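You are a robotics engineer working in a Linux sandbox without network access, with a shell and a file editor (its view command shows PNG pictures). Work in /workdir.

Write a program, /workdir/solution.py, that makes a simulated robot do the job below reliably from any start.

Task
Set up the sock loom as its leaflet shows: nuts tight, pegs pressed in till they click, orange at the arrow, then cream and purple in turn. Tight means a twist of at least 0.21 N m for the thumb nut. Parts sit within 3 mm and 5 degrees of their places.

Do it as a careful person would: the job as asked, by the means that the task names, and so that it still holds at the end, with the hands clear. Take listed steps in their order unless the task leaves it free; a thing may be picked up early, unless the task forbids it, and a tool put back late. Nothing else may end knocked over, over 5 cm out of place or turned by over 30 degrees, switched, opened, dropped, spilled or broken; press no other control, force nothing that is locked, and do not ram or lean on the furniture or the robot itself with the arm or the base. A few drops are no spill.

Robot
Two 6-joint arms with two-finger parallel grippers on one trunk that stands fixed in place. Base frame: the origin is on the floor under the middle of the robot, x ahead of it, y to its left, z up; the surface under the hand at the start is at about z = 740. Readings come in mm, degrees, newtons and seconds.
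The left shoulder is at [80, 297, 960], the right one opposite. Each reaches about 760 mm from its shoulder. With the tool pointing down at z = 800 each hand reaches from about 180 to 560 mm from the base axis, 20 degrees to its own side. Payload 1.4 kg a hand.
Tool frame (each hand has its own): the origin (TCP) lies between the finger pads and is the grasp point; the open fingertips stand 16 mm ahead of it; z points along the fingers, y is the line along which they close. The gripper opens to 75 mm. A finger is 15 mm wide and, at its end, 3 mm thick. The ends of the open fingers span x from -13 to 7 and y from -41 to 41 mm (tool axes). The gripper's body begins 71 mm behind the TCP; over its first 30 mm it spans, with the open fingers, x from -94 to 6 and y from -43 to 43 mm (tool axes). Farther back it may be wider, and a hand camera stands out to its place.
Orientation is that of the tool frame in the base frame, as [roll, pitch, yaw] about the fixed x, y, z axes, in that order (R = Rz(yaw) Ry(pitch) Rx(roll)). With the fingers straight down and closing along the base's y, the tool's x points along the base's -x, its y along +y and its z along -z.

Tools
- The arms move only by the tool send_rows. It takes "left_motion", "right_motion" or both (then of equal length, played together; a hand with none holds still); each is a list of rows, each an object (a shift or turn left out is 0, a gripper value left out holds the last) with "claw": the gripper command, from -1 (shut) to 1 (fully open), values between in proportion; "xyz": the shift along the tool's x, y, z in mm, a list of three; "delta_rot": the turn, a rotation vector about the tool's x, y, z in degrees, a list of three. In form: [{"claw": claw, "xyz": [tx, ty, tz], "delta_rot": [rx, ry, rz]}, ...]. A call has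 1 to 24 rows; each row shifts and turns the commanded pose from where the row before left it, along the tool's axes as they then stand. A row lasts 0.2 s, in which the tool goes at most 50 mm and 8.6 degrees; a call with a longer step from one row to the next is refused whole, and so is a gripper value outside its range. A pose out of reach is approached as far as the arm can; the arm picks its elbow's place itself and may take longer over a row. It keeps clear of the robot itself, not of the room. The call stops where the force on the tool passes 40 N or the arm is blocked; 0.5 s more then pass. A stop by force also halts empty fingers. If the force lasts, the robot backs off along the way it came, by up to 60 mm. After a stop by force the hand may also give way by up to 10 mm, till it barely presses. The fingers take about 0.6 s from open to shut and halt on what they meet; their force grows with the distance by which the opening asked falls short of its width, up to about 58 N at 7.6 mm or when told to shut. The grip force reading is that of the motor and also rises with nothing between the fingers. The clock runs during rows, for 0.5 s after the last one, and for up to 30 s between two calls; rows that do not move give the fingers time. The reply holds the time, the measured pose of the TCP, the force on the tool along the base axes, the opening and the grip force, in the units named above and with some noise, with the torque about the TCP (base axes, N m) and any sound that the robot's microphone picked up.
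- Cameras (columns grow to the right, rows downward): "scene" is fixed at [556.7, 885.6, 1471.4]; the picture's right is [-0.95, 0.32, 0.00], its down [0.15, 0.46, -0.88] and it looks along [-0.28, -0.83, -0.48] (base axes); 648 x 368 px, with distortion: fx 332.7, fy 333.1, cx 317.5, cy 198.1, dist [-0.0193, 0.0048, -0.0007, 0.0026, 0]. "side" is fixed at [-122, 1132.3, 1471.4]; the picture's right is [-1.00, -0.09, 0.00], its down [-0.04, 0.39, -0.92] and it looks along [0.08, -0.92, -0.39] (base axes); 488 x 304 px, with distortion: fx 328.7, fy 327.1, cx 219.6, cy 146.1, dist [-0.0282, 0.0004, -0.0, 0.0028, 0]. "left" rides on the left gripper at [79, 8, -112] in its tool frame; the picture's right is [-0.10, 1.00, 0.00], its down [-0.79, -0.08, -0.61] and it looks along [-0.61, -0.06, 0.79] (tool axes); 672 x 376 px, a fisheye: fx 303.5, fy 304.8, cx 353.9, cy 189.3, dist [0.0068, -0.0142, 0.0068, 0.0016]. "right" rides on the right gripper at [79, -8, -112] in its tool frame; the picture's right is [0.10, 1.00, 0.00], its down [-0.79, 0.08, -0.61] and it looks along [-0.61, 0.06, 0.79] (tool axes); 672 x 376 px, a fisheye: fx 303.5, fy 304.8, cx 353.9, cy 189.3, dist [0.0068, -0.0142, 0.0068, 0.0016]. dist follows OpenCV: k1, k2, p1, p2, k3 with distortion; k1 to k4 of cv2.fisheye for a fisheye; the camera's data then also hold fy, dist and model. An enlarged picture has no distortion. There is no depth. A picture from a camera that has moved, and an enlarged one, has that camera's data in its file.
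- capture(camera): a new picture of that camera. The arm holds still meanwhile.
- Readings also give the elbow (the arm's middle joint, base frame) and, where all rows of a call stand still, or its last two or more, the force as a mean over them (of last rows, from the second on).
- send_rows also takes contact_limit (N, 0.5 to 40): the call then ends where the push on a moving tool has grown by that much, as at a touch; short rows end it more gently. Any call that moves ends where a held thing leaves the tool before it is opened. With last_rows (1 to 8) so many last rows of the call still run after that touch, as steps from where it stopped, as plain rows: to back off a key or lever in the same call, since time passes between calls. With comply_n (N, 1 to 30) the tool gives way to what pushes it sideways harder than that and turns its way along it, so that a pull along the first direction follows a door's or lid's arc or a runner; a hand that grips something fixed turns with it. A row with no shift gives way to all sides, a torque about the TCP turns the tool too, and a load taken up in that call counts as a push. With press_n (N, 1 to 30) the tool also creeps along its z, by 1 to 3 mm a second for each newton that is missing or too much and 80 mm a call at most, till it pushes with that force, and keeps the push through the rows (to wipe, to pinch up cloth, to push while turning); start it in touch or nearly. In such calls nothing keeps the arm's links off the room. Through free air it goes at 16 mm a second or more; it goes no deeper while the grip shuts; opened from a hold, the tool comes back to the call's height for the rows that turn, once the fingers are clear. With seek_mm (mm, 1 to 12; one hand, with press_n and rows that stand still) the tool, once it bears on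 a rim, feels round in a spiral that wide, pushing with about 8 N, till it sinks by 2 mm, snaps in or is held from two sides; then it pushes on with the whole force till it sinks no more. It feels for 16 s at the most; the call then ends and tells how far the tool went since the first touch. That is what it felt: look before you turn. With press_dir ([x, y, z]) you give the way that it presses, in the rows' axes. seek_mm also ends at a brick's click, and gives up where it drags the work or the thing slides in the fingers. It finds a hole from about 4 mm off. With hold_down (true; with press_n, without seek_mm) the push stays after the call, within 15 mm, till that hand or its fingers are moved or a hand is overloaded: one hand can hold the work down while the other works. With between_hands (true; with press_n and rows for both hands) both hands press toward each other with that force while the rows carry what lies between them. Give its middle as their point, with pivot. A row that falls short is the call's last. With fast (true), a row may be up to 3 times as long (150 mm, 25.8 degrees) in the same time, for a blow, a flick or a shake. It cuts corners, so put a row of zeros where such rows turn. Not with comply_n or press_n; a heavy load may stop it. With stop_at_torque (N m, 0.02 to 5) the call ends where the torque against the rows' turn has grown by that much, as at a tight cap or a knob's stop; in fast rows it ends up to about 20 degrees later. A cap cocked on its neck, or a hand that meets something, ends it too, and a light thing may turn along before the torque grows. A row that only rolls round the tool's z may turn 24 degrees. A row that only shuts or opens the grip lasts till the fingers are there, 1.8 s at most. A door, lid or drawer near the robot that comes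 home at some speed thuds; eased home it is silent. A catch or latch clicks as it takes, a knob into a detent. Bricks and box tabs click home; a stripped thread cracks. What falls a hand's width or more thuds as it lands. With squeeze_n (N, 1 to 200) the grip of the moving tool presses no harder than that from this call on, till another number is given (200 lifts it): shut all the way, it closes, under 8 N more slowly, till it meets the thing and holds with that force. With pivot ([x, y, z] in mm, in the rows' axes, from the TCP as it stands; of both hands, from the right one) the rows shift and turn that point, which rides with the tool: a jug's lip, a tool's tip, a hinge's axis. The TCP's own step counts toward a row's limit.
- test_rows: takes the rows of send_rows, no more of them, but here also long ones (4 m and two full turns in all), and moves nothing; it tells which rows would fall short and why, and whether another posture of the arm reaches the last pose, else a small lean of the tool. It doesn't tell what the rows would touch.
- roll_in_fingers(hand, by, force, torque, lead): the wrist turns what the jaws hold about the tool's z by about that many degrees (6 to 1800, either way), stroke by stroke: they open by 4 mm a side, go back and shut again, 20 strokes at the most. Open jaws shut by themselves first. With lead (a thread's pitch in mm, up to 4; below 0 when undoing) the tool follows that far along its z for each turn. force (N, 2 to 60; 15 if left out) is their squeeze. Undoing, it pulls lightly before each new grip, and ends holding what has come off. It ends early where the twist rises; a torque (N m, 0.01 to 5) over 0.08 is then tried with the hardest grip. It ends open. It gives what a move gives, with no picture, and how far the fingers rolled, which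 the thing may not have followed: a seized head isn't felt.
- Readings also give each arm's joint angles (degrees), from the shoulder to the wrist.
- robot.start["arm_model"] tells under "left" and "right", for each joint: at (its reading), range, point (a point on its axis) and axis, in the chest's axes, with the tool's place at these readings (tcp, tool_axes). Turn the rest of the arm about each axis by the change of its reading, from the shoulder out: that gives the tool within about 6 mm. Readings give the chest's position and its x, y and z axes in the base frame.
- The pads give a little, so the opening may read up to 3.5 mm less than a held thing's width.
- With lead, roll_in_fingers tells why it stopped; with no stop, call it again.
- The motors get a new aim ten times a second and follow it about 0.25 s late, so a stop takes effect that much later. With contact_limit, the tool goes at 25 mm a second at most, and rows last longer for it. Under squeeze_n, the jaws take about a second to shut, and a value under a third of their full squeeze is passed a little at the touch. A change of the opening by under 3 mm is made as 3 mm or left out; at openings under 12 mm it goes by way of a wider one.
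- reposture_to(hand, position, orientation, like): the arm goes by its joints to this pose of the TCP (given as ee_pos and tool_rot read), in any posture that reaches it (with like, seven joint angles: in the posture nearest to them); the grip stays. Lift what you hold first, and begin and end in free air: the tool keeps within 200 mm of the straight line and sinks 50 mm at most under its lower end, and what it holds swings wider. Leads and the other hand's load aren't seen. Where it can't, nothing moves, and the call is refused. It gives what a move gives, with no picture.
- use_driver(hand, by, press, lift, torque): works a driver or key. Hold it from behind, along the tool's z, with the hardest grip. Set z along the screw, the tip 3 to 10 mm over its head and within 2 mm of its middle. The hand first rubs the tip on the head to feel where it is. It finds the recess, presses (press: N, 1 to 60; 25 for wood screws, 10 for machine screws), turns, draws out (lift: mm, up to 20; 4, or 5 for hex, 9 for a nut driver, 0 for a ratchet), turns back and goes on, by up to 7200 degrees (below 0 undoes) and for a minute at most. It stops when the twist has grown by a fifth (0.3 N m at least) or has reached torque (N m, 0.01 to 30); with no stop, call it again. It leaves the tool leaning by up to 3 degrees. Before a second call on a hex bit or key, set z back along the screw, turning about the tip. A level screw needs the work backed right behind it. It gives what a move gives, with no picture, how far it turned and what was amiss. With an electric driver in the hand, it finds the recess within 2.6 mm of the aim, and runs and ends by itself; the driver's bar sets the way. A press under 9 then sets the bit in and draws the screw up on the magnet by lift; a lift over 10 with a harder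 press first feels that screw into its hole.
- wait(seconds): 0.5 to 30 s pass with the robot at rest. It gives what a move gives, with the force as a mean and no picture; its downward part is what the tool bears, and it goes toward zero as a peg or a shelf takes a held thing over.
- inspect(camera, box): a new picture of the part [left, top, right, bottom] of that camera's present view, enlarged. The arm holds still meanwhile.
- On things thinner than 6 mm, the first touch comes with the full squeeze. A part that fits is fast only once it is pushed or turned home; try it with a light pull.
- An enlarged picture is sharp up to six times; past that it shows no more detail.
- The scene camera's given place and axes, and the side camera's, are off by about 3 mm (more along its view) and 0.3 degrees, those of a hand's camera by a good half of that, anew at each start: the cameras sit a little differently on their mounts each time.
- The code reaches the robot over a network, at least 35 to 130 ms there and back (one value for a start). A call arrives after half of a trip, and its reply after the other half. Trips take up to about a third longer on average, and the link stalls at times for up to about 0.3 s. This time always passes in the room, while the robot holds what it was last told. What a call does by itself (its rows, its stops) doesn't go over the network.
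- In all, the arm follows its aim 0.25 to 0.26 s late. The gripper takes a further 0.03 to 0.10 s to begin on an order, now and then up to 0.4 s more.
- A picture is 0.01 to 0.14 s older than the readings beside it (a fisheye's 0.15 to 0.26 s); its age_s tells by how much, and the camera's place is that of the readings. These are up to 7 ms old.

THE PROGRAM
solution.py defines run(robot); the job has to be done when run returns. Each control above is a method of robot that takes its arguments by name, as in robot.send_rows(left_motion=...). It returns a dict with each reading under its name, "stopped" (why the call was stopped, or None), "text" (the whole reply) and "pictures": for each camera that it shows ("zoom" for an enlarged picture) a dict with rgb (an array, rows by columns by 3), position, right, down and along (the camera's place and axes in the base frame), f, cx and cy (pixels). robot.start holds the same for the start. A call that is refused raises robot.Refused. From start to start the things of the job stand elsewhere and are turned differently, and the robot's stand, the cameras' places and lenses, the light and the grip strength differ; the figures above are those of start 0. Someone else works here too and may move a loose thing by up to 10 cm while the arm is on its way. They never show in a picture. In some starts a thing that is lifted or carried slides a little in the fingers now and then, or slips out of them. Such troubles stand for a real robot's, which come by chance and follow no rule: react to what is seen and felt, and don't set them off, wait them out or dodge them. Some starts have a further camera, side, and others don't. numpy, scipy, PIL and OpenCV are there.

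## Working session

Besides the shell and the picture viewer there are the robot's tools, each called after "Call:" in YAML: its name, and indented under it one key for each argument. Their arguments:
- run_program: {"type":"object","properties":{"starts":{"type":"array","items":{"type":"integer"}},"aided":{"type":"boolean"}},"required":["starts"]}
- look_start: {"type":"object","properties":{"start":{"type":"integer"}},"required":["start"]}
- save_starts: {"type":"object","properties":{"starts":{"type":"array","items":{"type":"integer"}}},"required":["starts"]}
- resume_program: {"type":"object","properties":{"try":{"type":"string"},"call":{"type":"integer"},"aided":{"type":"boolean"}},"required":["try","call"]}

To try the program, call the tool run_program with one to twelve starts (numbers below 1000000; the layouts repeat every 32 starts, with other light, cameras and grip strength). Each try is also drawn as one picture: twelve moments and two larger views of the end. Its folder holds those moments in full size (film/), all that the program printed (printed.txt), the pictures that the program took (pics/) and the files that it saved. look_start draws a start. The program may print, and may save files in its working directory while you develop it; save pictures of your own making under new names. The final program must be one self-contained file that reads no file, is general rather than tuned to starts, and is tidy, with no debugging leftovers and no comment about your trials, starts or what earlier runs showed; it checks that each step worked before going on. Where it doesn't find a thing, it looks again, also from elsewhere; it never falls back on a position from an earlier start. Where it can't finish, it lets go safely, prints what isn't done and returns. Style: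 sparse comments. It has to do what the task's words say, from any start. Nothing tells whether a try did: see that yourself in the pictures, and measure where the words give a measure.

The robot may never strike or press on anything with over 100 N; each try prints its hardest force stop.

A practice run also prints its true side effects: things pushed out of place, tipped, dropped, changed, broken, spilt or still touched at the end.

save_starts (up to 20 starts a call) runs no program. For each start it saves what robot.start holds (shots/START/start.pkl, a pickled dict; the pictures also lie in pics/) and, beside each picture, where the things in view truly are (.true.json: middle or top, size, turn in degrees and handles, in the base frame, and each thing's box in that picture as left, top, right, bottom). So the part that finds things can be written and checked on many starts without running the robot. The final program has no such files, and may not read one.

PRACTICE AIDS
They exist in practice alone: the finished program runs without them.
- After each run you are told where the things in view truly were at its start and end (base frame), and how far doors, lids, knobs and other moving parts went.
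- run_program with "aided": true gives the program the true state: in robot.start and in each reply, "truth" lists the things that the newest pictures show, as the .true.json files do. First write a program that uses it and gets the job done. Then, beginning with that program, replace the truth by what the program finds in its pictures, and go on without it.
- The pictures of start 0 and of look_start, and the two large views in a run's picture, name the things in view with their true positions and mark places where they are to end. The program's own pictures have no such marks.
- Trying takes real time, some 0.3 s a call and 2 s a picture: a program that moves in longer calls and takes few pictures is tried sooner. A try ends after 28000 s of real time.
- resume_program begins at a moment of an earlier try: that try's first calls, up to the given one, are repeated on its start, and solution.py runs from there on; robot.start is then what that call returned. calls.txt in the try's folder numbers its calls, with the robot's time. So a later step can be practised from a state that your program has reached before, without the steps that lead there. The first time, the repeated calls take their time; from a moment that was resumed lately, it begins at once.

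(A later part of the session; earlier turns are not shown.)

View /workdir/v/a.png

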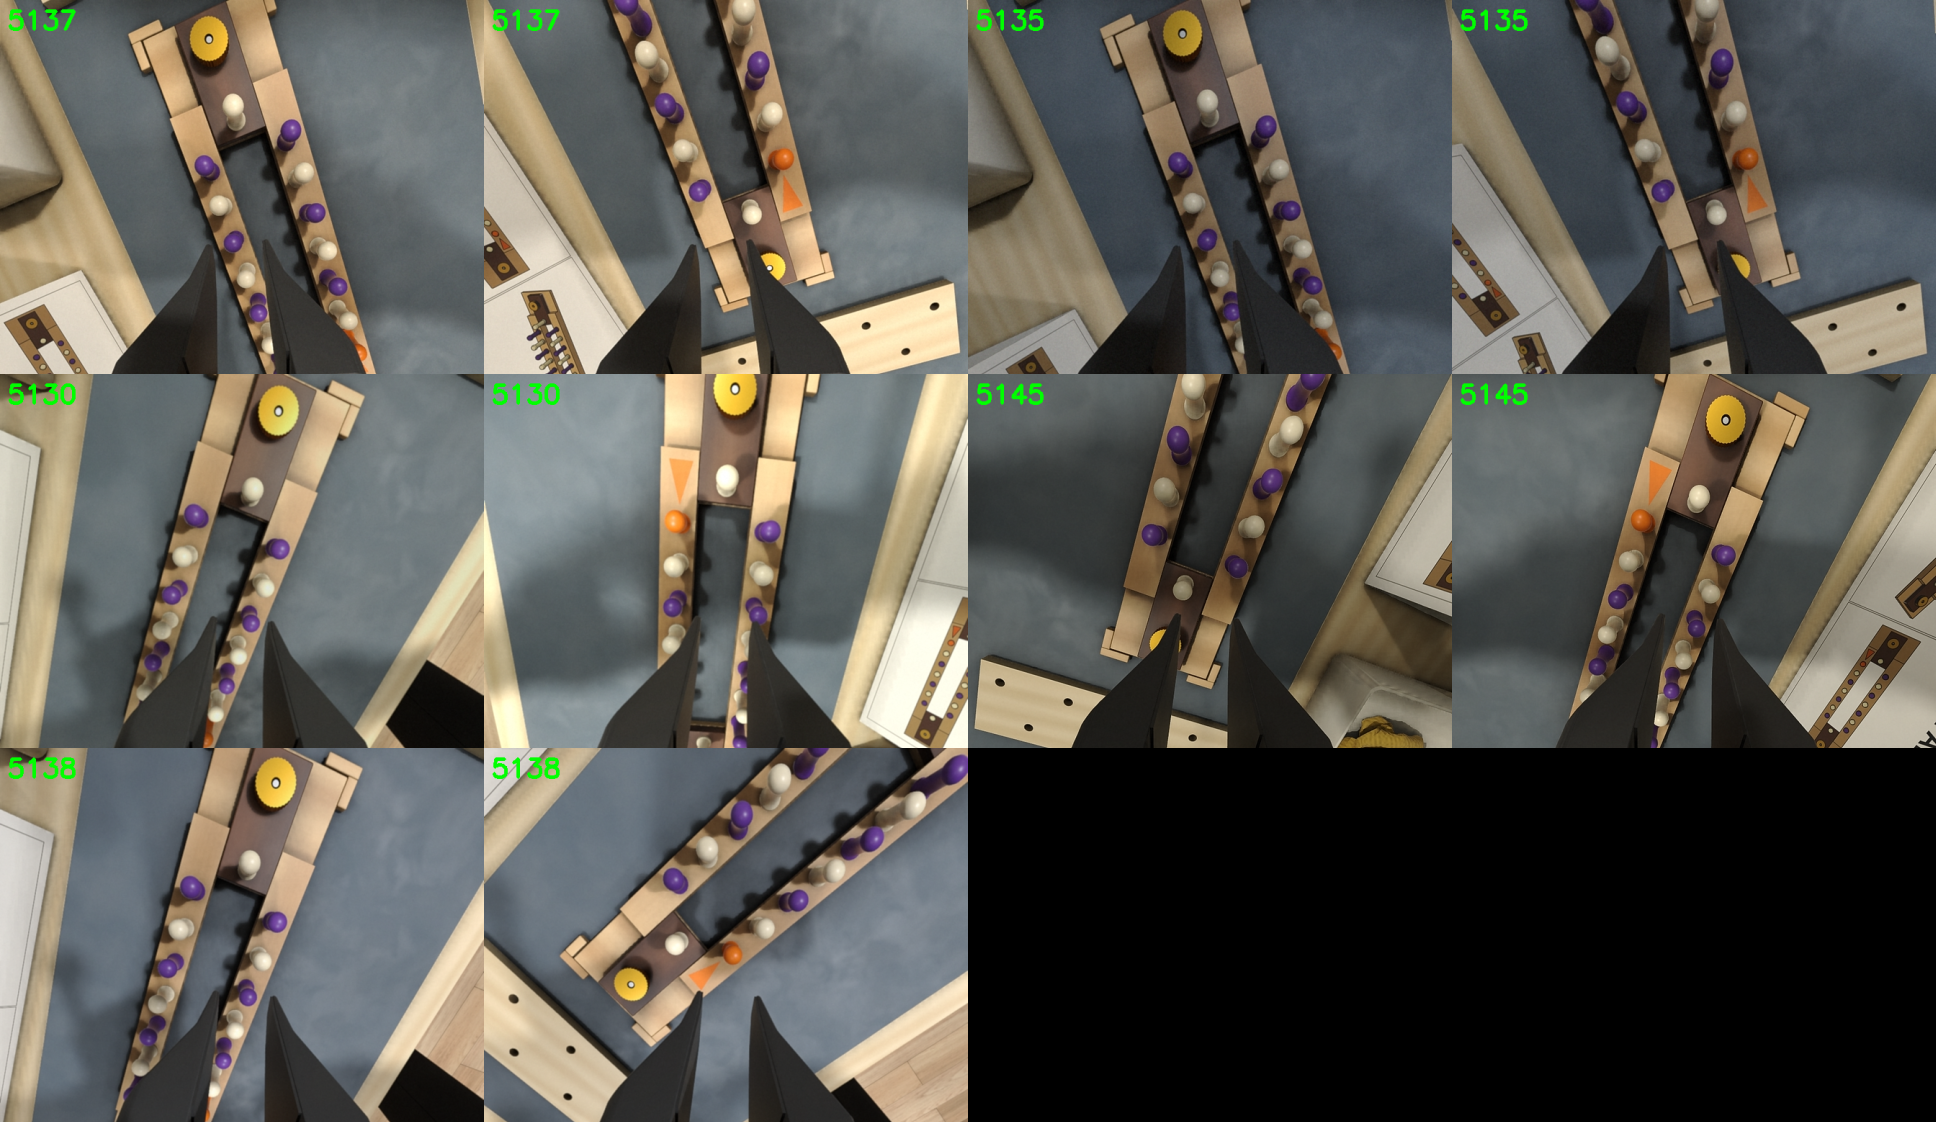

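View /workdir/v/b.png

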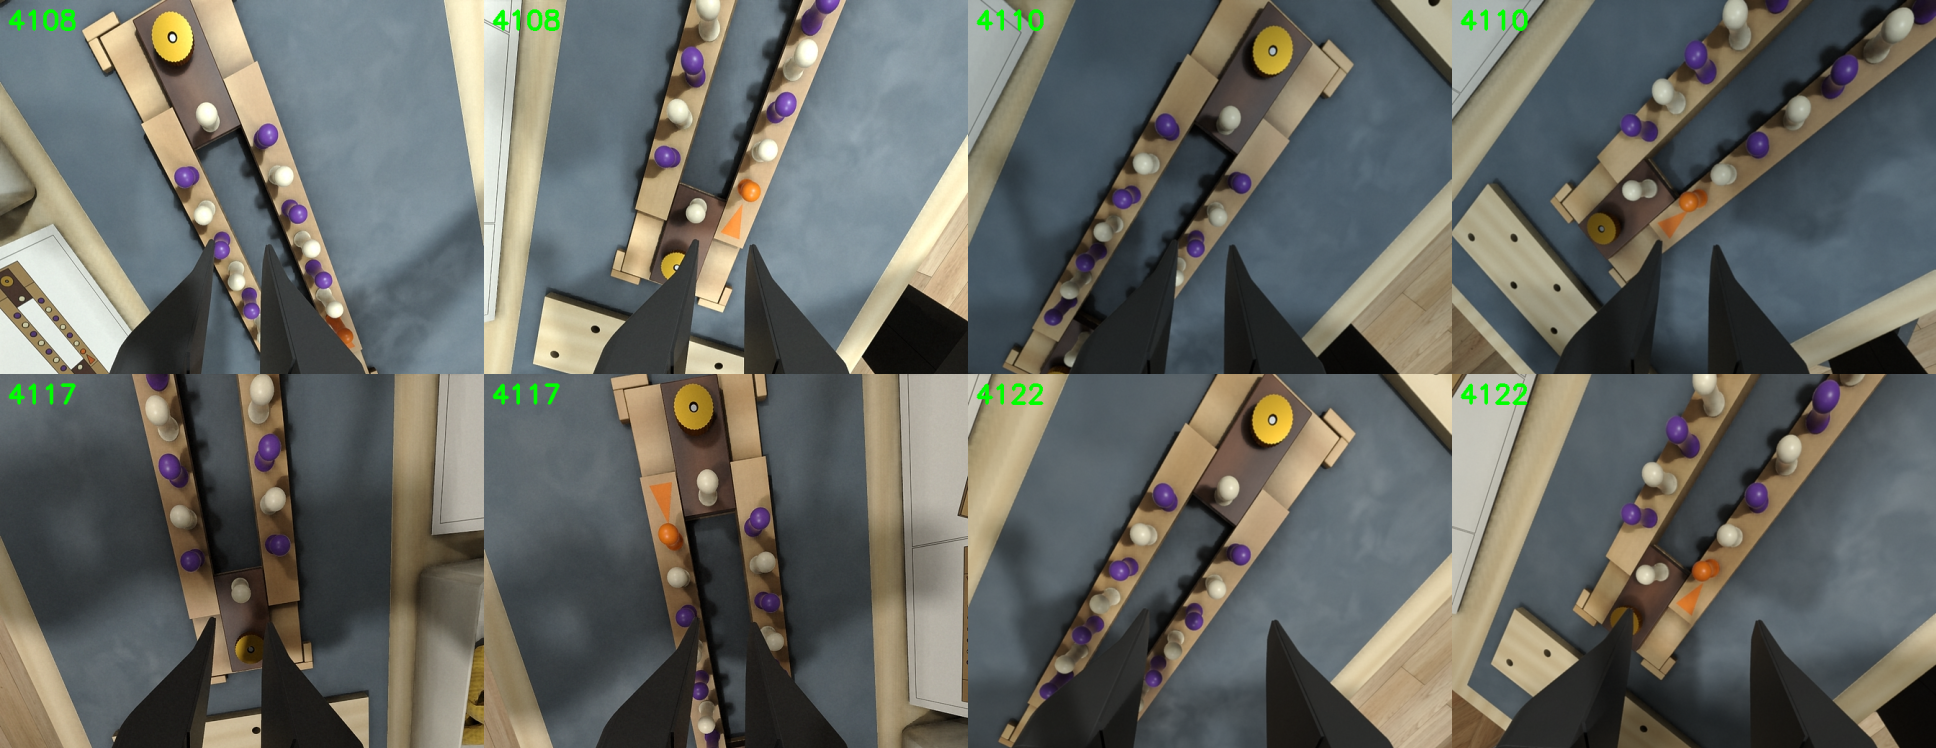

